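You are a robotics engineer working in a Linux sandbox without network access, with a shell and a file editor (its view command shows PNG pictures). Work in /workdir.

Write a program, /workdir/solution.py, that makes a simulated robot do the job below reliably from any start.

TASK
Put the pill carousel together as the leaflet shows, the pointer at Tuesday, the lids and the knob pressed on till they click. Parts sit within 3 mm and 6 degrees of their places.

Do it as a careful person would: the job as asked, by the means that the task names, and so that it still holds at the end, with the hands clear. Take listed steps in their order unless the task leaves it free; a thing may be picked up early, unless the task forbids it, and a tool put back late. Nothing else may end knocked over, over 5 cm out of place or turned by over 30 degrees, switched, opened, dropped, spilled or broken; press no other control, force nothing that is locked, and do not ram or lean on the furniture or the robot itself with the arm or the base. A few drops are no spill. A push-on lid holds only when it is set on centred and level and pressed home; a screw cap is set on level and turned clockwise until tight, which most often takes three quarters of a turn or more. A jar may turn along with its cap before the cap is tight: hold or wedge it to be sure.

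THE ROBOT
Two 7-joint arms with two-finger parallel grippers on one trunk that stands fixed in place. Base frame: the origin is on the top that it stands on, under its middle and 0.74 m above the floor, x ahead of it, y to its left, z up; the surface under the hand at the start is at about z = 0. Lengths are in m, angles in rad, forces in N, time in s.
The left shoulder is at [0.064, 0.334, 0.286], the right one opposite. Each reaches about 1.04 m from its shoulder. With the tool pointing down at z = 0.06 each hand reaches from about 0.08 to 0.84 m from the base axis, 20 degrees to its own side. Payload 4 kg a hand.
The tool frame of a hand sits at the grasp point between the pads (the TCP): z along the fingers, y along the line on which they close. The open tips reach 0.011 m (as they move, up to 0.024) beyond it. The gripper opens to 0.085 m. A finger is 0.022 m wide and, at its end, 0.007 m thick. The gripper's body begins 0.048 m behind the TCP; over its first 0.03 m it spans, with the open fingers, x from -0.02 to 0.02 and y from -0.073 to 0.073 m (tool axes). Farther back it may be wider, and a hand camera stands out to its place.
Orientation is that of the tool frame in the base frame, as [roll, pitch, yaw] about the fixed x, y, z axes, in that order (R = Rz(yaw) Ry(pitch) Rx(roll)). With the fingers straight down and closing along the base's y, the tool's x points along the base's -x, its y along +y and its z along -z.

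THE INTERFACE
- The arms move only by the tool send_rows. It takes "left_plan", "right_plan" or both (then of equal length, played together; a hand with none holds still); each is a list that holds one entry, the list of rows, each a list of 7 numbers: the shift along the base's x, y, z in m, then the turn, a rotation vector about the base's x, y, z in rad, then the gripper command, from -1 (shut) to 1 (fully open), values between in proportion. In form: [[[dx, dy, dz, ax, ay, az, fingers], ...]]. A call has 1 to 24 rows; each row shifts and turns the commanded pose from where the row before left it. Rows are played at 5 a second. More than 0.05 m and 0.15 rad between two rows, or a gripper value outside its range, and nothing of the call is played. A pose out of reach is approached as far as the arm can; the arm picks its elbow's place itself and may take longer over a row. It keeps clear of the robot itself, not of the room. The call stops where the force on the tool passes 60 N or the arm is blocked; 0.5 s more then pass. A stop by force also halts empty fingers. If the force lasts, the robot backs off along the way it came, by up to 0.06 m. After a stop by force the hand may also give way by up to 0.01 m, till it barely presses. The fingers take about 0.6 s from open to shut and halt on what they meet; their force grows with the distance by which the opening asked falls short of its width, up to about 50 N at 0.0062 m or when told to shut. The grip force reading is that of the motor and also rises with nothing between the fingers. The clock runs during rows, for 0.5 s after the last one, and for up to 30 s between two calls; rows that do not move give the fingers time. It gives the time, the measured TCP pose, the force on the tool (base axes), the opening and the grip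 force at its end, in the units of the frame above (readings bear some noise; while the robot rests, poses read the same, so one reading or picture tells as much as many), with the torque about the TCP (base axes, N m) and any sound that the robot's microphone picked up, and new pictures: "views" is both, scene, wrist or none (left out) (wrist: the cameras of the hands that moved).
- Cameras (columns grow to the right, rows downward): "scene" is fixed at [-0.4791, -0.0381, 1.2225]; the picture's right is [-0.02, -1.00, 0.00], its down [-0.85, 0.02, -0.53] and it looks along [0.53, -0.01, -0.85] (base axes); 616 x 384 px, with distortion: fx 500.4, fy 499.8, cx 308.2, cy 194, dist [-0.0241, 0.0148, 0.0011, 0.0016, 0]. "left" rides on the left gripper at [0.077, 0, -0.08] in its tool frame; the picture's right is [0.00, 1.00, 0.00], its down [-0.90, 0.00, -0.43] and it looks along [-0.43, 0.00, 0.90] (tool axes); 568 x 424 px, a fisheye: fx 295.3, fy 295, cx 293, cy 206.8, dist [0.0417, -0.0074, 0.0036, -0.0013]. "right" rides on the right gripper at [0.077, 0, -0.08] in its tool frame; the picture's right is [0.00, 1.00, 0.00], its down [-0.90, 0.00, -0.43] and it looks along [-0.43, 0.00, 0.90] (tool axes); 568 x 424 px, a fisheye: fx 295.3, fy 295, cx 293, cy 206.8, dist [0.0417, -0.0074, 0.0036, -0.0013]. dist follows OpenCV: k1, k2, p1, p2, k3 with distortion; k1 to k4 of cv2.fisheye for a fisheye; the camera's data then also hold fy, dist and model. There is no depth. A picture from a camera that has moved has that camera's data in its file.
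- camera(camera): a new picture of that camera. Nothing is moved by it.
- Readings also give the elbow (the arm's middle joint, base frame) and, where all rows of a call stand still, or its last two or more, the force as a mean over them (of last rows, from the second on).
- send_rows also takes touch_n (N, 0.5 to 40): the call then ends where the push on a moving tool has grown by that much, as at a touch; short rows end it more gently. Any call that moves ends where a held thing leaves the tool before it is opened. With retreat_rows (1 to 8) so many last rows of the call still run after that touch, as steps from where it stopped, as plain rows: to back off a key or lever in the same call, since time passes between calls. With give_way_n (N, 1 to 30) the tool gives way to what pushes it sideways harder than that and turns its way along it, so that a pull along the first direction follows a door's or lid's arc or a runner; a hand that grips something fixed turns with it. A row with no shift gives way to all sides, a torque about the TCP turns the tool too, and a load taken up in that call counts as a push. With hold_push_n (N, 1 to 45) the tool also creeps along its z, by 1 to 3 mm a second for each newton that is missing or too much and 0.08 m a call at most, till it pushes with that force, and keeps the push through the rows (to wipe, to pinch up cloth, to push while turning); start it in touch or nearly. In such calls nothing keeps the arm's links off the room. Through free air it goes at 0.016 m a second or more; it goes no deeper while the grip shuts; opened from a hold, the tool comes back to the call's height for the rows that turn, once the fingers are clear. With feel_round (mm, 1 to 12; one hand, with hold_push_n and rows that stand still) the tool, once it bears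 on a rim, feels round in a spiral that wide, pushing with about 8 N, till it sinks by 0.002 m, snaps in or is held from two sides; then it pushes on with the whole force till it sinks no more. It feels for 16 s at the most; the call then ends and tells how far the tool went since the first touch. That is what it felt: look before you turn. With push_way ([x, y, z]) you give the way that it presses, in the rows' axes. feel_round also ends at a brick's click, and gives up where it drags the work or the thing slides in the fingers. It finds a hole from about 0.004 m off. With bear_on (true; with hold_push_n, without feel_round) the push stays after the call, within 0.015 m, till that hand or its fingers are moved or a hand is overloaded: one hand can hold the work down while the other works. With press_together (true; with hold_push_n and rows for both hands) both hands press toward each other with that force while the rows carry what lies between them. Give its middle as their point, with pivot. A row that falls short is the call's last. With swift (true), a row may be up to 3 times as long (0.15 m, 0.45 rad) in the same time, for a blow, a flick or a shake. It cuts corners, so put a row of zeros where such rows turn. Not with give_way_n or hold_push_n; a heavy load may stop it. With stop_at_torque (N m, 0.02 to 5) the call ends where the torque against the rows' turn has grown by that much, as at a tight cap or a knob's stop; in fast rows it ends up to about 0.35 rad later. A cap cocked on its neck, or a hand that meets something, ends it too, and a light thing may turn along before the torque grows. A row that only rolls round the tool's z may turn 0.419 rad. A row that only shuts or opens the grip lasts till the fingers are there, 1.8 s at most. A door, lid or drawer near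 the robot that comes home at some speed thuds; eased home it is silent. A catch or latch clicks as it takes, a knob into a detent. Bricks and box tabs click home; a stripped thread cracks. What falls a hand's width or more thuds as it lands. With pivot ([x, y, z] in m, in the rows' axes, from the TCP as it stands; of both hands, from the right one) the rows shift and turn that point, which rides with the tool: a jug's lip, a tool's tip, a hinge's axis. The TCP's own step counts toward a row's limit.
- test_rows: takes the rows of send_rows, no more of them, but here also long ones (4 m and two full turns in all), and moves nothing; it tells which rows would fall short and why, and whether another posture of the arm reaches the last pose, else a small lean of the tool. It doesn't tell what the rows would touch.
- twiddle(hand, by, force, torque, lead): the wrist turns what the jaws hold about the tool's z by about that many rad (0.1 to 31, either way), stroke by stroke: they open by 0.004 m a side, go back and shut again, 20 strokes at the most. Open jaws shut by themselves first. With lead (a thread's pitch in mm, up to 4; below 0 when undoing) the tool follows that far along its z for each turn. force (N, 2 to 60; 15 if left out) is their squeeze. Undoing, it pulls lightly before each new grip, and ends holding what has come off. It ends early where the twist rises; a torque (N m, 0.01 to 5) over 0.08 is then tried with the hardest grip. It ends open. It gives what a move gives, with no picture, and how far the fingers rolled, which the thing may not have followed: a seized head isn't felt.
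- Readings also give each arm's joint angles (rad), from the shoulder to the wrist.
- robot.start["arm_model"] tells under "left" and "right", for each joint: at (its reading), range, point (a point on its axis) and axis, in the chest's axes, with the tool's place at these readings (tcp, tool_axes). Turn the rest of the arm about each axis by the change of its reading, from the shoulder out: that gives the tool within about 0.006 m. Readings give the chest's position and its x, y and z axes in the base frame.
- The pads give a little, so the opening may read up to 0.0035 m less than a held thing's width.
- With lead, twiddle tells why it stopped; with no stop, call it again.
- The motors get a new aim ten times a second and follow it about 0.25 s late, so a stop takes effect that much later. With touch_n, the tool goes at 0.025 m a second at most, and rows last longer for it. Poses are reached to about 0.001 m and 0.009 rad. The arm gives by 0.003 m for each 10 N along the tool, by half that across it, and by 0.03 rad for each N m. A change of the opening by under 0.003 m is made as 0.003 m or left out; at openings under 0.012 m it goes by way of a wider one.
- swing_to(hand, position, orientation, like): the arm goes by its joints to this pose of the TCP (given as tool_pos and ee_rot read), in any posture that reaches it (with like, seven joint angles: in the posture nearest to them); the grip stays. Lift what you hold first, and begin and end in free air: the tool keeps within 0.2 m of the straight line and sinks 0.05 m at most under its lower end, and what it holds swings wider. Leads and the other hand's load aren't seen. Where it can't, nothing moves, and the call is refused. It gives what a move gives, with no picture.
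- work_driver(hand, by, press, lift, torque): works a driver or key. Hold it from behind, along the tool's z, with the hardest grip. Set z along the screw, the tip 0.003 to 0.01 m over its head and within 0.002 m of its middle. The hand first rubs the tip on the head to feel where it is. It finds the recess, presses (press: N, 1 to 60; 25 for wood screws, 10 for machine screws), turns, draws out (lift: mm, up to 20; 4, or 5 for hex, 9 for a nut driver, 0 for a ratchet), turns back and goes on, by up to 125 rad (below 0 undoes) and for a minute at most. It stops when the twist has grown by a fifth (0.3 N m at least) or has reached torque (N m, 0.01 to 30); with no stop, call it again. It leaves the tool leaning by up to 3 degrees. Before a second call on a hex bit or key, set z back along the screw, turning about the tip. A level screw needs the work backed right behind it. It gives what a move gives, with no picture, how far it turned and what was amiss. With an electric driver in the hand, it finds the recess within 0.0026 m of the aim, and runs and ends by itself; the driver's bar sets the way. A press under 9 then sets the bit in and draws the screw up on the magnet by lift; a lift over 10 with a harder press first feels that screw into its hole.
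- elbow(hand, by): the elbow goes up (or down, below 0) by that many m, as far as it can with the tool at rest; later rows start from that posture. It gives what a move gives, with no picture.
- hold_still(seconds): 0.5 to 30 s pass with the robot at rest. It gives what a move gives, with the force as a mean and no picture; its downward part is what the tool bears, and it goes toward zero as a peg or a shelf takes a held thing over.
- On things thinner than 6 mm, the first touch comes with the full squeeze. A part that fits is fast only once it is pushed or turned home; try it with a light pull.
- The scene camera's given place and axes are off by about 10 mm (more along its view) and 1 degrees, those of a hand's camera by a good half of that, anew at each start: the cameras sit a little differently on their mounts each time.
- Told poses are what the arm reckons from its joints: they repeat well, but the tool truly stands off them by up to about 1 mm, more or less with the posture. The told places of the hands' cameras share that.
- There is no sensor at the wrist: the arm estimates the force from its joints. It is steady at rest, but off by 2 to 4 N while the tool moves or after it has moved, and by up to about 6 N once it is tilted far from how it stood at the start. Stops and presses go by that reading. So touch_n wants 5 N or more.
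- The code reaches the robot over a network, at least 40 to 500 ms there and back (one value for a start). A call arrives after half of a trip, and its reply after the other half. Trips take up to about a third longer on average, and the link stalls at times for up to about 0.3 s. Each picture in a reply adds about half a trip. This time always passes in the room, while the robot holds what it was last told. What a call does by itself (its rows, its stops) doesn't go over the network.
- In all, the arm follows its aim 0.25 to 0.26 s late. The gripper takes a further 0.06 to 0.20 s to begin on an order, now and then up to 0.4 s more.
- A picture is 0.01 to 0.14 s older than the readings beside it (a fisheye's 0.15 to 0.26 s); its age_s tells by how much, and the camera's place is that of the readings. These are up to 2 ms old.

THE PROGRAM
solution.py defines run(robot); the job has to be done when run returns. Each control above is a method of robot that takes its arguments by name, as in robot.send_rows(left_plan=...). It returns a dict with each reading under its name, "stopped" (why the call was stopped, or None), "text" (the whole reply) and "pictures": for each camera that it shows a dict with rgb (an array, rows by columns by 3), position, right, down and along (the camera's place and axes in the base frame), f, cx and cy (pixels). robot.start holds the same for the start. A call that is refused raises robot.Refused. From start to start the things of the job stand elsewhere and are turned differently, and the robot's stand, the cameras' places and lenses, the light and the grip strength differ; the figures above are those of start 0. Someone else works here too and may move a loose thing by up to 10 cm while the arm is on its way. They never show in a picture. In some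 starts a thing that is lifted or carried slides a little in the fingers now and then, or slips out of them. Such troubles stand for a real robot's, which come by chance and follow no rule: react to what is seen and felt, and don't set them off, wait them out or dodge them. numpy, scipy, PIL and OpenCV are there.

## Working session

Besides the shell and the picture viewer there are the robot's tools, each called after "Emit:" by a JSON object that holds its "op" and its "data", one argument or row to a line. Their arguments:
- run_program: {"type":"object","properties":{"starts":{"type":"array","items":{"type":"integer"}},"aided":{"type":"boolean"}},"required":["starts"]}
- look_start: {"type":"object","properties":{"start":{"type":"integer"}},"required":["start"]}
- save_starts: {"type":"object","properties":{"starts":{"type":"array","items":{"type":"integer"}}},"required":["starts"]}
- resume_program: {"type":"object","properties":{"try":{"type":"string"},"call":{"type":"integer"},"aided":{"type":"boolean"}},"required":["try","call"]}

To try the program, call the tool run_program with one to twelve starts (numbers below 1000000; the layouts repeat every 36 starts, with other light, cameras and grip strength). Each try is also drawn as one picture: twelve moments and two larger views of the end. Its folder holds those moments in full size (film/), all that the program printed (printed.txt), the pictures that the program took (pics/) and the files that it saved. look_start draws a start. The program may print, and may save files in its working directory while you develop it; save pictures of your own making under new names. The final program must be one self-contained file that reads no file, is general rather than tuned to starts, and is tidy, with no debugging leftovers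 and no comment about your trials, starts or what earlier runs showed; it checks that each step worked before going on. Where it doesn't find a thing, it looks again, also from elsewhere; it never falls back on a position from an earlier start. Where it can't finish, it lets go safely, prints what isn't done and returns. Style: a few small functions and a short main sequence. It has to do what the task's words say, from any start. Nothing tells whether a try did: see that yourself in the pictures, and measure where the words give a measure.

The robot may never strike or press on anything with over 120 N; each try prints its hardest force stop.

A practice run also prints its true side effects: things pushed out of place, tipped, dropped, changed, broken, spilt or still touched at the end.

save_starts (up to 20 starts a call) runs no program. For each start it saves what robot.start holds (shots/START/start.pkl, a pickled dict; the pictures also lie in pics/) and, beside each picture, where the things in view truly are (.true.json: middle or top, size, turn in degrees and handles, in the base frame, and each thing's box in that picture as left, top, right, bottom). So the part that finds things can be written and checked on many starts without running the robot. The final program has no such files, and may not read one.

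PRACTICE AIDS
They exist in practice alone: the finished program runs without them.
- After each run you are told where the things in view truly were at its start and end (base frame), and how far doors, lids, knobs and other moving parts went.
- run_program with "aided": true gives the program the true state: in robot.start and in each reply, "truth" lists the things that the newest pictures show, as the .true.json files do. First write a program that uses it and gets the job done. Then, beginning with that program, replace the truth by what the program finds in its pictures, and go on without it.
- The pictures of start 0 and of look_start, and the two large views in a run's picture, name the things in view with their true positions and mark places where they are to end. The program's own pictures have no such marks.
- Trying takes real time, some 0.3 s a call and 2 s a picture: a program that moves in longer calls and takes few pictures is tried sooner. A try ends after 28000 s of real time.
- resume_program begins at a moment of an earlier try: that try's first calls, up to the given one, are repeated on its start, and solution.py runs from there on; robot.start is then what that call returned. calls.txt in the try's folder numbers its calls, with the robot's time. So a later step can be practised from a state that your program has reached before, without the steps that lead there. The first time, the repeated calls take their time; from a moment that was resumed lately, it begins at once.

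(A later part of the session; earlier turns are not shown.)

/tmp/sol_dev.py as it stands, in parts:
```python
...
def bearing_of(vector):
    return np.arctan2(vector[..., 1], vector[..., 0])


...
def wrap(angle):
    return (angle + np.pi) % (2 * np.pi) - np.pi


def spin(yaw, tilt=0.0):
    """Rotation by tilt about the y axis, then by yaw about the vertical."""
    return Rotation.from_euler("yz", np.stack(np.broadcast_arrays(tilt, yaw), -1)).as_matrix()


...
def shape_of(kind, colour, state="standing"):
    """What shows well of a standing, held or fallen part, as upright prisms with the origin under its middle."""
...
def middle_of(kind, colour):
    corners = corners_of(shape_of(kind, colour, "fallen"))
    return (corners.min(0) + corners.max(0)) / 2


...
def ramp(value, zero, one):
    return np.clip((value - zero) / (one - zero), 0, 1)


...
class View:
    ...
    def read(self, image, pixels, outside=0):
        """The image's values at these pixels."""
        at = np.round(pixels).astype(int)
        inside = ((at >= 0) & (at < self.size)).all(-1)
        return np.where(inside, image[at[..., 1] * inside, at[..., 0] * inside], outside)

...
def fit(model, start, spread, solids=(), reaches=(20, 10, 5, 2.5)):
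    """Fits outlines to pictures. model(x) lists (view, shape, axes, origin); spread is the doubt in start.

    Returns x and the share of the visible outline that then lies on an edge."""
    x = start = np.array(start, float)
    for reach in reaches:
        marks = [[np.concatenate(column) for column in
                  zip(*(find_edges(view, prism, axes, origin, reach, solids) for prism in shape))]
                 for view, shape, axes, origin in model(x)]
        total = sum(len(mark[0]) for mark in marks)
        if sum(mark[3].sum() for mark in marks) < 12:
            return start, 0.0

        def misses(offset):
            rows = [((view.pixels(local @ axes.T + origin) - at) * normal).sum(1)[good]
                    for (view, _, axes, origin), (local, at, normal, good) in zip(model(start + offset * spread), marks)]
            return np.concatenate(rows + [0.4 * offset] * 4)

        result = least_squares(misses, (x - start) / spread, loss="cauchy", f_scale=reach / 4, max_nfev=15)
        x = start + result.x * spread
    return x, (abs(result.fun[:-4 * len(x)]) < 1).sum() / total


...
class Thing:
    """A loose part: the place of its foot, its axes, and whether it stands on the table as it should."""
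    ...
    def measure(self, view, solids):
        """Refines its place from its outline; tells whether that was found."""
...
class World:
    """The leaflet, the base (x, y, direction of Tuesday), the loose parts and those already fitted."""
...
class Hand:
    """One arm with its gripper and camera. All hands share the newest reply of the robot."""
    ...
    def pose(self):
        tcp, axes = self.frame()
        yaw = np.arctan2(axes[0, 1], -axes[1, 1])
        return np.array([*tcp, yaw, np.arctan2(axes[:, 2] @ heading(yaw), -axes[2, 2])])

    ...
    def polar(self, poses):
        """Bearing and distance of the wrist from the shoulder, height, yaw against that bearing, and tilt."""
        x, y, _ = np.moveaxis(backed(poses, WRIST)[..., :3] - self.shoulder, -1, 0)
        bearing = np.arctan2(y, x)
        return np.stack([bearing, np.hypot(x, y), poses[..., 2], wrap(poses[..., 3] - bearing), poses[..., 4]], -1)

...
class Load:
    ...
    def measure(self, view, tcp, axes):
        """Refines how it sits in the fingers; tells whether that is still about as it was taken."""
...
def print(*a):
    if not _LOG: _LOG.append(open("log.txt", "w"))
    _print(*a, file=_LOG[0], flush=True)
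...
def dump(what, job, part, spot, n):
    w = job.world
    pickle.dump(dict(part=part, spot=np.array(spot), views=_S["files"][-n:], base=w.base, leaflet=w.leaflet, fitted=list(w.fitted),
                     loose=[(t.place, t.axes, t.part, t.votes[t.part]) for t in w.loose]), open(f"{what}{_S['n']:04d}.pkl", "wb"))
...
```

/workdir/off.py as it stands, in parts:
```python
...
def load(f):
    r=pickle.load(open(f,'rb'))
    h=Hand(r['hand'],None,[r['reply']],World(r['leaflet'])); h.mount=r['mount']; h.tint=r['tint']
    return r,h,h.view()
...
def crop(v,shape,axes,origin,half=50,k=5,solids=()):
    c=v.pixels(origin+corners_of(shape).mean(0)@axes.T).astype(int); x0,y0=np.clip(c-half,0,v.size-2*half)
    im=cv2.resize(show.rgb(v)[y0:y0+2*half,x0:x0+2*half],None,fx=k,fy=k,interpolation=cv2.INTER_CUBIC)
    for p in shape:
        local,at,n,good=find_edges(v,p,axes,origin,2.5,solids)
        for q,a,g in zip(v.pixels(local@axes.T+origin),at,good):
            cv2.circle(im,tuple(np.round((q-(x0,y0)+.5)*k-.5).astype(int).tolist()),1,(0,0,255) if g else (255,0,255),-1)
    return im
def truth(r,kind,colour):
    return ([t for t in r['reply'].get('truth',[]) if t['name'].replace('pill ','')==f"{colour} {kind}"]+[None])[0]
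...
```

```bash
cd /workdir; cat > t60.py <<'E'
exec(open('off.py').read())
rows,T=pickle.load(open('elb.pkl','rb'))
np.set_printoptions(precision=2)
for s,k,a,b in ((0,'left',770,880),(34,'right',480,600),(35,'left',600,730),(4,'left',600,700)):
    t=T[s]; last=None; print('start',s)
    for f in sorted(glob.glob(f'runs/021_start{s}/view*.pkl')):
        n=int(f[-9:-5])
        if a<=n<=b:
            y=pickle.load(open(f,'rb'))['reply']; h=Hand(k,None,[y],World()); p=h.pose()
            e=((np.array(y[k+'_elbow'])-t*(1,1,0))@spin(t[2]))
            if last is not None and np.allclose(e,last,atol=.01): continue
            last=e; print(n,f[-5],'elbow',e,'polar',h.polar(p),'J',np.array(y[k+'_joint angles']))
E
python3 t60.py
```

```text
start 0
774 l elbow [0.07 0.33 0.67] polar [-1.29  0.41  0.16  0.77  0.2 ] J [ 1.22  0.43 -0.08  1.87  0.27  0.71 -0.96]
781 l elbow [0.09 0.35 0.68] polar [-1.32  0.32  0.16 -2.6  -0.5 ] J [ 1.14  0.34 -0.23  2.16  1.04  0.39  1.66]
785 l elbow [-0.05  0.21  0.54] polar [-1.38  0.64  0.16 -0.71 -0.5 ] J [1.39 0.94 0.03 0.97 0.3  1.62 0.69]
790 r elbow [0.14 0.51 0.71] polar [-0.6   0.28  0.31 -0.71 -0.  ] J [ 0.8  -0.06  0.19  1.91  0.01  1.29  0.7 ]
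809 l elbow [0.   0.3  0.64] polar [-1.48  0.47  0.16 -0.61 -0.5 ] J [ 1.42  0.58 -0.09  1.71  0.33  1.3   0.43]
815 r elbow [0.11 0.61 0.69] polar [ 0.2   0.21  0.31 -2.4  -0.  ] J [ 0.53 -0.3   0.52  2.06  0.15  1.34  2.15]
847 l elbow [0.15 0.32 0.67] polar [-0.92  0.36  0.16 -0.12 -0.5 ] J [ 0.72  0.41 -0.26  2.05  0.14  1.2  -0.02]
850 l elbow [0.11 0.34 0.68] polar [-1.35  0.32  0.16 -0.48 -0.5 ] J [ 0.97  0.36 -0.48  2.18  0.37  1.15  0.13]
856 r elbow [0.2  0.67 0.66] polar [ 0.19  0.21  0.31 -2.4  -0.  ] J [ 1.11 -0.48  0.81  2.06  0.34  1.43  1.78]
start 34
482 l elbow [-0.31 -0.46  0.7 ] polar [-0.3   0.28  0.31 -0.53 -0.  ] J [ 0.32 -0.08  0.58  1.92  0.04  1.29 -0.58]
488 r elbow [-0.04 -0.32  0.6 ] polar [ 0.33  0.53  0.16 -1.12 -0.5 ] J [ 0.51  0.71  0.3   1.48 -0.64  1.33 -0.76]
491 r elbow [-0.16 -0.35  0.68] polar [ 0.36  0.33  0.16 -2.19 -0.5 ] J [ 0.69  0.36  0.41  2.15 -1.06  0.65 -1.27]
494 r elbow [-0.23 -0.3   0.68] polar [ 0.96  0.45  0.3  -1.49  0.2 ] J [ 1.23  0.37  0.39  1.48  0.06  1.28 -1.41]
497 r elbow [-0.19 -0.3   0.67] polar [ 0.69  0.39  0.16 -1.47  0.2 ] J [ 1.03  0.41  0.46  1.95  0.03  0.79 -1.41]
501 r elbow [-0.07 -0.28  0.61] polar [ 0.75  0.52  0.16  0.82 -0.5 ] J [ 0.68  0.69 -0.11  1.5   0.43  1.35  0.61]
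504 r elbow [-0.19 -0.38  0.69] polar [ 0.84  0.29  0.16  2.04 -0.5 ] J [ 0.59  0.28 -0.29  2.28  1.03  0.63  1.14]
509 r elbow [-0.   -0.38  0.59] polar [ 0.11  0.56  0.16 -0.64 -0.5 ] J [ 0.26  0.75  0.27  1.37 -0.44  1.5  -0.41]
512 r elbow [ 0.04 -0.36  0.53] polar [ 0.18  0.59  0.09 -0.44 -0.55] J [ 0.28  0.94  0.2   1.27 -0.36  1.48 -0.25]
528 r elbow [-0.04 -0.21  0.54] polar [ 1.34  0.53  0.16 -0.03  0.2 ] J [ 0.8   0.94 -1.11  1.42 -2.15 -1.15  2.44]
534 l elbow [-0.31 -0.64  0.66] polar [-0.3   0.28  0.31 -0.03  0.  ] J [-1.63  0.5  -1.87  1.88 -2.67 -1.43  2.47]
570 r elbow [ 0.01 -0.52  0.58] polar [ 0.26  0.51  0.16 -0.52 -0.51] J [-0.21  0.82 -0.83  1.54 -2.92 -1.37  2.25]
576 r elbow [ 0.04 -0.38  0.55] polar [ 0.72  0.53  0.16  0.33 -0.5 ] J [ 0.23  0.91 -0.95  1.45 -2.49 -1.66  2.91]
580 r elbow [-0.04 -0.48  0.63] polar [0.54 0.35 0.09 0.25 0.  ] J [-0.1   0.64 -0.92  2.11 -2.38 -0.77  2.62]
590 r elbow [ 0.05 -0.3   0.5 ] polar [ 0.96  0.54  0.1   0.6  -0.  ] J [ 0.43  1.06 -1.13  1.44 -2.17 -1.26  3.05]
start 35
601 l elbow [-0.28  0.55  0.66] polar [ 0.46  0.25  0.16  1.9  -0.5 ] J [-1.42  0.5  -1.26  2.37 -3.   -0.34  0.91]
611 l elbow [-0.06  0.58  0.54] polar [ 0.3   0.5   0.09  0.68 -0.55] J [-0.75  0.93 -0.79  1.62 -2.93 -1.17  2.13]
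633 l elbow [-0.1   0.21  0.63] polar [-1.15  0.45  0.16  0.1   0.19] J [ 0.64  0.64 -0.81  1.73 -2.46 -0.85  2.46]
639 r elbow [-0.38  0.52  0.66] polar [0.7  0.3  0.31 0.1  0.  ] J [-1.96  0.47 -1.76  1.83 -2.68 -1.42  2.44]
676 l elbow [-0.12  0.14  0.6 ] polar [-1.45  0.41  0.09  0.14  0.  ] J [ 0.88  0.72 -0.87  1.9  -2.41 -0.87  2.32]
690 l elbow [-0.24  0.3   0.7 ] polar [-1.15  0.26  0.16  0.11  0.2 ] J [ 0.76  0.18 -0.45  2.28 -2.92 -0.51  2.81]
693 l elbow [-0.05  0.08  0.5 ] polar [-1.44  0.52  0.16 -0.65 -0.5 ] J [ 0.85  1.05 -1.24  1.48 -2.18 -1.83  3.06]
703 r elbow [-0.36  0.64  0.58] polar [ 0.7   0.3   0.31 -0.65 -0.  ] J [-1.74  0.81 -2.    1.83 -2.42 -1.68  2.78]
725 l elbow [-0.09  0.02  0.43] polar [-1.61  0.54  0.16 -0.74 -0.5 ] J [ 1.02  1.23 -1.5   1.42 -1.95 -2.05  3.06]
start 4
600 l elbow [-0.11  0.25  0.67] polar [ 0.01  0.38  0.16  0.25 -0.5 ] J [-0.19  0.44 -0.24  2.   -0.04  1.19 -0.29]
603 l elbow [-0.2   0.27  0.69] polar [ 0.54  0.28  0.16  0.76 -0.5 ] J [-0.53  0.25  0.02  2.31 -0.41  1.   -0.47]
610 r elbow [-0.28  0.22  0.71] polar [ 0.7   0.3   0.31  0.76 -0.  ] J [-0.56 -0.01  0.14  1.86  0.    1.29 -0.76]
618 l elbow [-0.11  0.26  0.67] polar [ 0.01  0.38  0.16  0.26 -0.5 ] J [-0.21  0.45 -0.27  1.99 -0.04  1.19 -0.3 ]
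621 l elbow [-0.1   0.18  0.66] polar [-0.65  0.36  0.16 -0.4  -0.5 ] J [ 0.23  0.47 -0.56  2.04  0.38  1.24  0.03]
625 l elbow [-0.18  0.26  0.69] polar [ 0.53  0.28  0.16  0.78 -0.5 ] J [-0.37  0.26  0.2   2.3  -0.45  1.03 -0.42]
631 l elbow [-0.23  0.36  0.68] polar [1.94 0.26 0.14 2.77 0.45] J [-1.16  0.37  0.99  2.39 -0.07  0.92 -2.48]
639 l elbow [-0.32  0.07  0.68] polar [-2.67  0.26  0.16  0.31 -0.5 ] J [ 1.9   0.38 -0.95  2.32  0.07  1.04 -0.57]
645 l elbow [-0.24  0.16  0.7 ] polar [-0.77  0.27  0.16  2.34  0.2 ] J [ 1.01  0.16  0.28  2.29  0.14  0.84 -2.4 ]
649 l elbow [-0.2   0.13  0.69] polar [-1.06  0.29  0.16 -0.78 -0.5 ] J [ 0.85  0.29 -0.25  2.26  0.46  1.04  0.4 ]
652 l elbow [-0.35  0.58  0.48] polar [ 1.26  0.3   0.06 -2.54  1.05] J [-1.72  1.1  -0.62  2.31 -0.1   0.71  2.52]
672 r elbow [-0.29  0.23  0.71] polar [ 0.7   0.3   0.31 -0.17 -0.  ] J [ 0.36 -0.05  1.03  1.88  0.05  1.29  0.13]
678 l elbow [-0.16  0.11  0.68] polar [-0.27  0.33  0.16  0.27 -0.5 ] J [ 0.78  0.38  0.66  2.17 -0.3   1.19  0.09]
682 l elbow [-0.24  0.11  0.69] polar [-1.33  0.29  0.16 -0.5  -0.5 ] J [ 1.24  0.28 -0.1   2.27  0.29  1.07  0.29]
685 l elbow [-0.19  0.1   0.68] polar [-0.88  0.34  0.16 -0.17 -0.5 ] J [0.95 0.35 0.1  2.13 0.07 1.15 0.16]
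688 l elbow [-0.35  0.26  0.7 ] polar [-0.13  0.22  0.3  -2.48  0.2 ] J [ 0.58 -0.2   0.36  2.08 -0.07  1.39  2.4 ]
695 r elbow [-0.29  0.22  0.71] polar [ 0.7   0.3   0.31 -1.6  -0.  ] J [ 0.06 -0.04  0.74  1.88  0.03  1.29  1.58]
700 l elbow [-0.18  0.19  0.69] polar [ 0.2   0.26  0.16  0.58 -0.5 ] J [ 0.28  0.23  0.57  2.37 -0.39  1.07 -0.2 ]
```

```bash
cd /workdir; show(){ awk -v a=$2 -v b=$3 '{ if (match($0,/^\[[0-9]+/)) n=substr($0,2,RLENGTH-1)+0; if (n>=a && n<=b) print substr($0,1,200) }' runs/$1/log.txt | grep -v "] mark"; }; show 021_start0 305 345; python3 - <<'E'
import pickle,glob,numpy as np
np.set_printoptions(precision=2,suppress=True,linewidth=200)
for f in sorted(glob.glob(f'runs/021_start0/view*.pkl')):
    n=int(f[-9:-5])
    if 300<=n<=345:
        y=pickle.load(open(f,'rb'))['reply']
        print(n,*[(k[0],np.array(y[k+'_tool_pos']),np.array(y[k+'_ee_rot']),np.array(y[k+'_elbow'])) for k in ('left','right')])
E
show 021_start4 560 700 | grep -v -E "\] (test|base|lined)" | cut -c1-150 | head -60;  show 021_start4 560 700 | grep "] test" | cut -c1-170 | head -8
```

```text
[305 532s] load [ 7.7538  0.     41.8792] [ 1.3354 -0.1446  0.    ] 0.0 1.0 [8.2, 0.0, 42.4, 0]
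[305 532s] base [ 0.2452 -0.1279 -0.0001  5.3613] 0.8588
[311 539s] lined up 4 [ 0.3782 -0.2113 -0.2003]
[312 541s] touch [-0.1218 -0.3113  0.3997] [0.9 1.7 1.8]
[315 545s] base [ 0.2452 -0.1283 -0.      5.3581] 0.8884
[315 545s] measure [ 0.3116 -0.1301  0.016 ] [-0.0002 -0.0007  0.    ] 0.7821 ([0.311, -0.13, 0.037], [0.016, 0.058], -163.0, 0)
[315 545s] ===== pot red
[319 551s] test right hand would fall short: row 18, 19, 20, 21 (row 18: the arm would meet the other arm; short by 0.034 m and 0.105 rad; another posture of the arm reaches the last pose)
[320 551s] go right 1.3869 [ 0.1964  0.2881  0.1091  5.236  -0.3   ] 0.3097
[321 557s] !! stopped in row 24 (left hand): the arm was blocked (hand on the other arm); the commanded pose is now the measured one ['stops so far: 1']
[321 557s] off [ 37.8141 -18.1905 123.7027]
red pot: the right hand did not get there: stopped in row 24 (left hand): the arm was blocked (hand on the other arm); the commanded pose is now the measured one
[322 557s] go right 0.918 [0.1838 0.2847 0.1091 1.5708 0.3   ] 0.2328
[324 565s] measure [0.1843 0.2914 0.    ] [ 0.0003  0.0019 -0.    ] 0.9326 ([0.184, 0.295, 0.021], [0.0, 0.042], 140.0, 0)
[327 569s] width 0.0352 0.032 18.8 [0.1399 0.417  0.8762]
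[329 573s] elbow -0.0973 -0.0507 0.4502
[330 573s] go right 1.9348 [ 0.2486 -0.0775  0.1002  0.      0.298 ] 0.1004
[332 578s] load [-8.8474  0.     42.3697] [0.2482 0.1166 0.    ] 0.0 0.6977 [-7.6, -1.1, 43.2, 0]
[332 578s] base [ 0.2438 -0.1291  0.0009  5.3564] 0.9009
[337 584s] lined up 3 [ 0.278  -0.2444  1.0004]
[338 586s] touch [ 0.578   0.3556 -0.2996] [-0.6  0.   0.5]
[341 590s] base [ 0.2441 -0.1294  0.0004  5.3577] 0.8148
[341 590s] measure [ 0.2869 -0.0786  0.016 ] [ 0.0012  0.0002 -0.    ] 0.6094 ([0.288, -0.077, 0.037], [0.016, 0.058], 50.0, 0)
[341 590s] ===== pot pink
[342 593s] elbow 0.0707 0.0359 0.6277
[343 593s] go right 0.0787 [0.0567 0.0955 0.1129 0.7854 0.    ] 0.1258
[345 596s] measure [0.0556 0.0951 0.    ] [ 0.0003  0.0002 -0.    ] 0.8222 ([0.056, 0.097, 0.021], [0.0, 0.042], 32.0, 0)
305 ('l', array([ 0.3 , -0.16,  0.12]), array([3.14, 0.3 , 1.32]), array([0.19, 0.11, 0.62])) ('r', array([ 0.29, -0.52,  0.31]), array([-3.14, -0.  , -2.3 ]), array([ 0.05, -0.34,  0.71]))
315 ('l', array([ 0.32, -0.11,  0.13]), array([3.14, 0.3 , 1.32]), array([0.19, 0.15, 0.64])) ('r', array([ 0.29, -0.52,  0.31]), array([-3.14,  0.  , -2.3 ]), array([ 0.05, -0.34,  0.71]))
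324 ('l', array([0.27, 0.32, 0.31]), array([-3.05, -0.18,  2.11]), array([0.03, 0.36, 0.7 ])) ('r', array([0.19, 0.28, 0.11]), array([-3.14, -0.34,  1.57]), array([ 0.22, -0.07,  0.58]))
332 ('l', array([0.27, 0.32, 0.31]), array([-3.05, -0.18,  2.11]), array([0.03, 0.36, 0.7 ])) ('r', array([ 0.25, -0.08,  0.1 ]), array([ 3.14, -0.3 ,  0.  ]), array([ 0.04, -0.17,  0.67]))
341 ('l', array([0.27, 0.32, 0.31]), array([-3.05, -0.18,  2.11]), array([0.03, 0.36, 0.7 ])) ('r', array([ 0.26, -0.08,  0.13]), array([ 3.14, -0.3 ,  0.  ]), array([ 0.04, -0.19,  0.68]))
345 ('l', array([0.27, 0.32, 0.31]), array([-3.05, -0.18,  2.11]), array([0.03, 0.36, 0.7 ])) ('r', array([0.06, 0.1 , 0.11]), array([3.14, 0.  , 0.79]), array([ 0.08, -0.12,  0.65]))
[561 1005s] go left -4.8988 [ 0.3216  0.252   0.1601  1.309  -0.5   ] 0.1679
[564 1013s] go left -3.424 [ 0.3562  0.192   0.1601  6.0214 -0.5   ] 0.1614
[569 1021s] go right -3.1134 [ 0.2599  0.2047  0.1601  3.1416 -0.5   ] 0.3105
[573 1031s] fallen [(0.5, 96), (0.28, 34), (0.27, 98), (0.27, 146)] None
[573 1031s] located 0.5008 [0.2508 0.2777 0.0181] [-0.3242  0.9399 -0.1076]
[574 1031s] go right 0.1684 [0.255  0.2062 0.1563 1.5708 0.2   ] 0.1599
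[579 1053s] go left -3.203 [ 0.3039  0.2654  0.1601  0.     -0.5   ] 0.3103
[582 1057s] go left -3.2118 [ 0.2676  0.2181  0.1601  4.9742 -0.5   ] 0.1605
[585 1062s] go left -3.0311 [ 0.2676  0.3127  0.1601  1.309  -0.5   ] 0.1601
[587 1069s] fallen [(0.4, 95), (0.31, 36), (0.31, 24), (0.29, 18)] None
[587 1069s] located 0.4045 [0.251  0.2775 0.0179] [-0.2467  0.9658 -0.0795]
[588 1069s] go left 0.215 [0.2518 0.1894 0.2964 0.2618 0.2   ] 0.2964
[591 1083s] go left 0.2544 [0.246  0.2234 0.1563 1.5708 0.2   ] 0.2965
[594 1088s] go left -3.0801 [ 0.2807  0.2481  0.1601  5.4978 -0.5   ] 0.1601
[597 1096s] elbow 0.0969 0.0754 0.479
[598 1096s] go left -3.2028 [ 0.2933  0.2953  0.1601  0.2618 -0.5   ] 0.1606
[601 1100s] go left -3.057 [ 0.2587  0.33    0.1601  1.309  -0.5   ] 0.1601
[603 1105s] fallen [(0.44, 93), (0.26, 147), (0.24, 21), (0.22, 42)] None
[603 1105s] located 0.444 [0.2508 0.2776 0.0182] [-0.2579  0.9644 -0.058 ]
[606 1117s] go right 0.3762 [0.18   0.1409 0.2964 1.5708 0.2   ] 0.3101
[611 1126s] go right 0.029 [0.2361 0.2246 0.1563 1.309  0.2   ] 0.2963
[616 1134s] go left -3.1795 [ 0.2987  0.2945  0.1601  0.2618 -0.5   ] 0.3101
[619 1139s] go left -3.2692 [ 0.2759  0.2394  0.1601  5.236  -0.5   ] 0.1604
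[622 1146s] elbow 0.0828 0.0566 0.5021
[623 1146s] go left -2.909 [ 0.2641  0.3291  0.1601  1.309  -0.5   ] 0.1601
[625 1152s] fallen [(0.42, 95), (0.27, 13), (0.26, 18), (0.22, 156)] None
[625 1152s] located 0.4206 [0.2513 0.2775 0.0179] [-0.2471  0.9656 -0.0808]
[628 1165s] go left 1.4045 [-0.035   0.4422  0.1371  4.7124  0.45  ] 0.3092
[632 1178s] elbow -0.1045 -0.0204 0.4661
[633 1178s] go left -3.4841 [-0.0696  0.3139  0.1601  3.927  -0.5   ] 0.34
[637 1195s] elbow -0.2069 -0.0977 0.4535
[640 1201s] elbow 0.1102 0.0395 0.6573
[640 1201s] fallen [(0.19, 98), (0.16, 61), (0.15, 14), (0.14, 40)] None
[640 1201s] located 0.1941 [-0.0943  0.3474  0.0206] [-0.9737  0.1778 -0.1423]
white knob: the left hand cannot get out of the way
white knob: the left hand cannot get out of the way
white knob: the left hand cannot get out of the way
white knob: the left hand cannot get out of the way
white knob: the left hand cannot get out of the way
[641 1201s] go left 0.8295 [0.2542 0.2058 0.1563 1.5708 0.2   ] 0.34
[646 1227s] go left -2.8816 [ 0.2415  0.2178  0.1601  4.4506 -0.5   ] 0.1601
[649 1236s] fallen [(0.56, 94), (0.54, 92), (0.34, 66), (0.34, 79)] None
[649 1236s] located 0.563 [0.2511 0.2771 0.0183] [-0.2915  0.9539 -0.0719]
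[650 1236s] go left 4.3289 [0.2267 0.357  0.0635 5.009  1.05  ] 0.1589
[652 1248s] measure [0.2549 0.2647 0.0192] [-0.0005  0.0021 -0.0266] 0.4737 None
[655 1254s] width 0.0299 0.028 19.6 [ 0.0743  0.7839 -0.8433]
[658 1260s] elbow 0.193 0.0847 0.2795
[659 1260s] go left 0.6072 [ 0.1847  0.2318  0.0948  5.236  -0.55  ] 0.1254
[668 1277s] go right 0.6255 [0.209  0.1888 0.1563 2.0944 0.2   ] 0.3107
[673 1288s] elbow -0.0641 -0.0292 0.4197
[676 1294s] go left -3.05 [ 0.2283  0.2401  0.1601  0.     -0.5   ] 0.3104
[679 1300s] elbow -0.0723 -0.041 0.5424
[680 1300s] go left -2.869 [ 0.1667  0.1929  0.1601  4.4506 -0.5   ] 0.1602
[683 1306s] go left -2.2919 [ 0.2038  0.1977  0.1601  5.236  -0.5   ] 0.1602
[685 1311s] fallen [(0.42, 23), (0.38, 22), (0.37, 25), (0.33, 89)] None
[685 1311s] located 0.4223 [0.1755 0.2458 0.0133] [ 0.2208 -0.3277  0.9186]
[686 1311s] go left 0.6203 [0.2305 0.2697 0.2964 3.6652 0.2   ] 0.2964
[691 1331s] go right 0.5717 [0.2192 0.2015 0.1563 2.3562 0.2   ] 0.3095
[698 1346s] go left -2.8867 [ 0.2119  0.2781  0.1601  0.7854 -0.5   ] 0.3101
```

```bash
cd /workdir; grep -h "measure" runs/021_start35/log.txt | sed -n '1,200p' | awk '{ if (match($0,/^\[[0-9]+/)) n=substr($0,2,RLENGTH-1)+0; if (n>=835 && n<=950) print substr($0,1,160) }'; cat > t61.py <<'E'
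exec(open('off.py').read())
ims=[];S=[]
for f in sorted(glob.glob('runs/01[5-8]*/view*.pkl')+glob.glob('runs/021*/view*.pkl')):
    r=pickle.load(open(f,'rb'))
    if r['load'] or 'loose' not in r or r['hand'] not in r['reply']['pictures']: continue
    tcp=np.array(r['reply'][r['hand']+'_tool_pos'])
    T=[Thing(p,a,q) for p,a,q,_ in r['loose'] if q[0]=='pointer' and np.linalg.norm(p-tcp)<.115]
    if not T or not T[0].upright: continue
    th=T[0]; r,h,v=load(f); t=truth(r,*th.part)
    L=[]; log=lambda *a: L.append(a)
    th.measure(v,[]); sh=L[-1][3]; S.append((round(float(sh),2),f[5:-4].replace('_start','/').replace('view',''),np.round(L[-1][2],3).tolist()))
    if sh<.6: im=crop(v,shape_of(*th.part),th.axes,th.place,half=65,k=2); cv2.putText(im,S[-1][1]+' %.2f'%sh,(3,12),0,.4,(255,255,0),1); ims.append(im)
print(sorted(S)[:16],len(S))
ims+=[ims[0]*0]*(-len(ims)%5)
cv2.imwrite('v/t61.png',np.vstack([np.hstack(ims[i:i+5]) for i in range(0,len(ims),5)]))
E
python3 t61.py
```

```text
[846 1301s] measure [ 0.4526 -0.2701  0.    ] [ 0.004   0.0005 -0.0556] 0.37 ([0.466, -0.261, 0.005], [0.0, 0.009], 123.0, 0)
[853 1308s] measure [ 0.4518 -0.2705  0.    ] [ 0.0037  0.0009 -0.0508] 0.44 ([0.466, -0.261, 0.005], [0.0, 0.009], 123.0, 0)
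[868 1335s] measure [ 0.4525 -0.2706  0.    ] [0.001  0.0001 0.0046] 0.84 ([0.466, -0.261, 0.005], [0.0, 0.009], 123.0, 0)
[907 1409s] measure [ 0.5075 -0.3126  0.    ] [ 0.0039  0.0012 -0.0539] 0.36 ([0.466, -0.261, 0.005], [0.0, 0.009], 123.0, 0)
[923 1442s] measure [ 0.5076 -0.3123  0.    ] [ 0.0033  0.0005 -0.0239] 0.45 ([0.466, -0.261, 0.005], [0.0, 0.009], 123.0, 0)
[938 1473s] measure [ 0.5075 -0.3127  0.    ] [ 0.0001  0.0004 -0.026 ] 0.57 ([0.466, -0.261, 0.005], [0.0, 0.009], 123.0, 0)
[(0.36, '021/35/0907r', [0.004, 0.001, -0.054]), (0.39, '021/35/0846r', [0.003, 0.003, -0.058]), (0.41, '021/34/0890r', [0.002, -0.002, 0.003]), (0.43, '021/34/0652r', [0.005, 0.001, 0.039]), (0.43, '021/34/0676r', [-0.0, 0.001, -0.038]), (0.44, '021/35/0853r', [0.006, 0.003, -0.052]), (0.45, '021/35/0923r', [0.003, 0.0, -0.024]), (0.57, '021/35/0938r', [0.0, 0.0, -0.027]), (0.65, '016/17/0506r', [0.001, 0.001, -0.023]), (0.69, '018/31/0484r', [-0.003, 0.001, -0.084]), (0.69, '018/31/0490r', [0.001, 0.0, -0.09]), (0.71, '021/34/0918r', [-0.0, 0.0, -0.004]), (0.75, '016/13/0449r', [-0.003, -0.001, 0.015]), (0.77, '017/27/0397r', [-0.001, 0.001, -0.059]), (0.78, '021/34/0731r', [-0.001, 0.0, -0.0]), (0.78, '021/34/0868r', [-0.001, -0.001, -0.013])] 66
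```

View /workdir/v/t61.png

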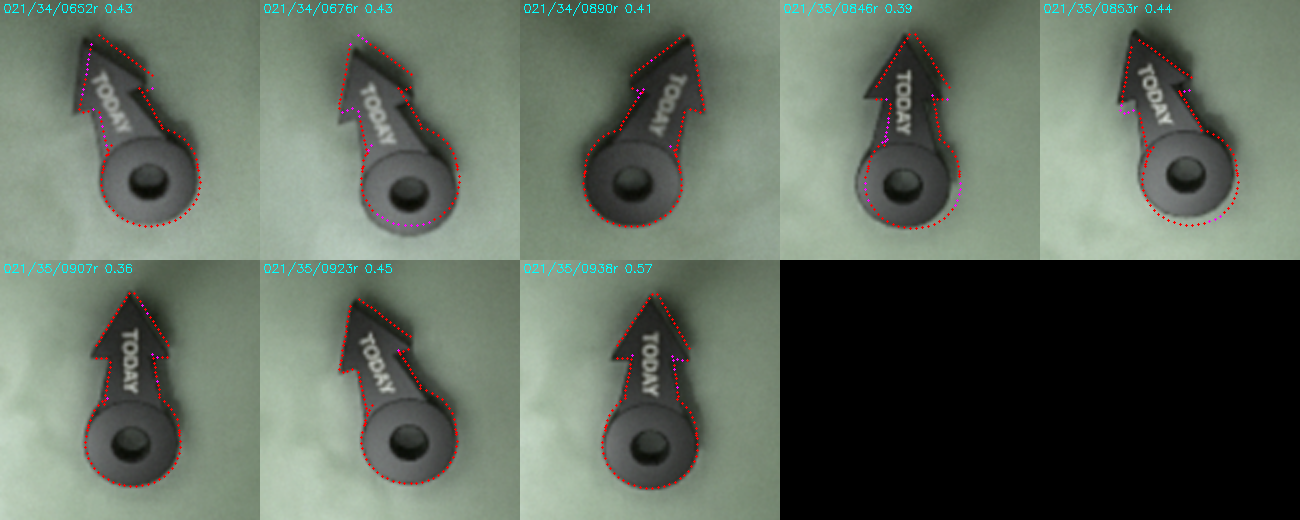

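```bash
cd /workdir; cat > t62.py <<'E'
exec(open('off.py').read())
import os
if not os.path.exists('ptrhover.pkl'):
    D=[]
    for f in sorted(glob.glob('runs/01[5-8]*/view*.pkl')+glob.glob('runs/021*/view*.pkl')):
        r=pickle.load(open(f,'rb'))
        if r['load'] or 'loose' not in r or r['hand'] not in r['reply']['pictures']: continue
        tcp=np.array(r['reply'][r['hand']+'_tool_pos'])
        T=[(p,a,q) for p,a,q,_ in r['loose'] if q[0]=='pointer' and np.linalg.norm(p-tcp)<.115 and a[2,2]>.999]
        if T: D.append((f,T[0]))
    pickle.dump(D,open('ptrhover.pkl','wb'))
D=[(f,T,load(f)) for f,T in pickle.load(open('ptrhover.pkl','rb'))]
_lk=likeness
def variant(a,b,w):
    def lk(rgb,colour,around):
        out=_lk(rgb,colour,around)
        if colour=='black' and a:
            green=(rgb[...,1]-(rgb[...,0]+rgb[...,2])/2)/(rgb.max(-1)+0.02)
            out=out*(1-w*ramp(green,a,b))
        return out
    return lk
for name,(a,b,w),R in (('now',(0,0,0),[(20,10,5,2.5)]),('multi',(0,0,0),[(20,10,5,2.5),(8,4,2.5),(4,2.5)]),('g.08-.13',(.08,.13,1),[(20,10,5,2.5)]),('g.08-.13 .7',(.08,.13,.7),[(20,10,5,2.5)]),('g.11-.16',(.11,.16,.8),[(20,10,5,2.5)]),('g.05-.1 .7',(.05,.1,.7),[(20,10,5,2.5)]),('g.08-.13 .7 multi',(.08,.13,.7),[(20,10,5,2.5),(6,4,2.5)])):
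    likeness=variant(a,b,w); S=[];E=[]
    for f,(p,ax,q),(r,h,v) in D:
        t=truth(r,*q); shape=shape_of(*q)
        x,sh=max((fit(lambda x:[(v,shape,spin(x[2])@ax,p+x*(1,1,0))],np.zeros(3),np.array([.008,.008,.2]),(),re) for re in R),key=lambda a:a[1])
        S.append(sh)
        if t and t['tilt']<5:
            A=spin(x[2])@ax; c=p+x*(1,1,0)+A@middle_of(*q); e=np.linalg.norm((c-t['centre'])[:2])
            if e<.02: E.append((1000*e,abs(np.degrees(wrap(bearing_of(A[:,0])-np.radians(t['yaw']-90))))))
    print(name,np.sort(S)[:9].round(2),'mean %.2f'%np.mean(S),'err',np.mean(E,0).round(2),np.max(E,0).round(1))
E
python3 t62.py
```

```text
now [0.36 0.39 0.41 0.43 0.43 0.44 0.45 0.57 0.65] mean 0.77 err [1.27 0.34] [2.6 1.8]
multi [0.43 0.66 0.71 0.72 0.72 0.73 0.74 0.74 0.74] mean 0.81 err [1.27 0.31] [2.5 1.7]
g.08-.13 [0.67 0.67 0.67 0.68 0.69 0.69 0.69 0.7  0.7 ] mean 0.79 err [1.37 0.41] [3.  4.4]
g.08-.13 .7 [0.44 0.67 0.69 0.74 0.75 0.75 0.76 0.76 0.77] mean 0.82 err [1.35 0.36] [3.  3.2]
g.11-.16 [0.41 0.42 0.74 0.76 0.76 0.77 0.78 0.78 0.78] mean 0.81 err [1.33 0.33] [2.8 1.8]
g.05-.1 .7 [0.59 0.67 0.68 0.68 0.69 0.71 0.72 0.72 0.73] mean 0.81 err [1.38 0.43] [3.9 4.5]
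g.08-.13 .7 multi [0.44 0.7  0.72 0.75 0.75 0.76 0.77 0.77 0.77] mean 0.82 err [1.33 0.31] [2.5 1.7]
```

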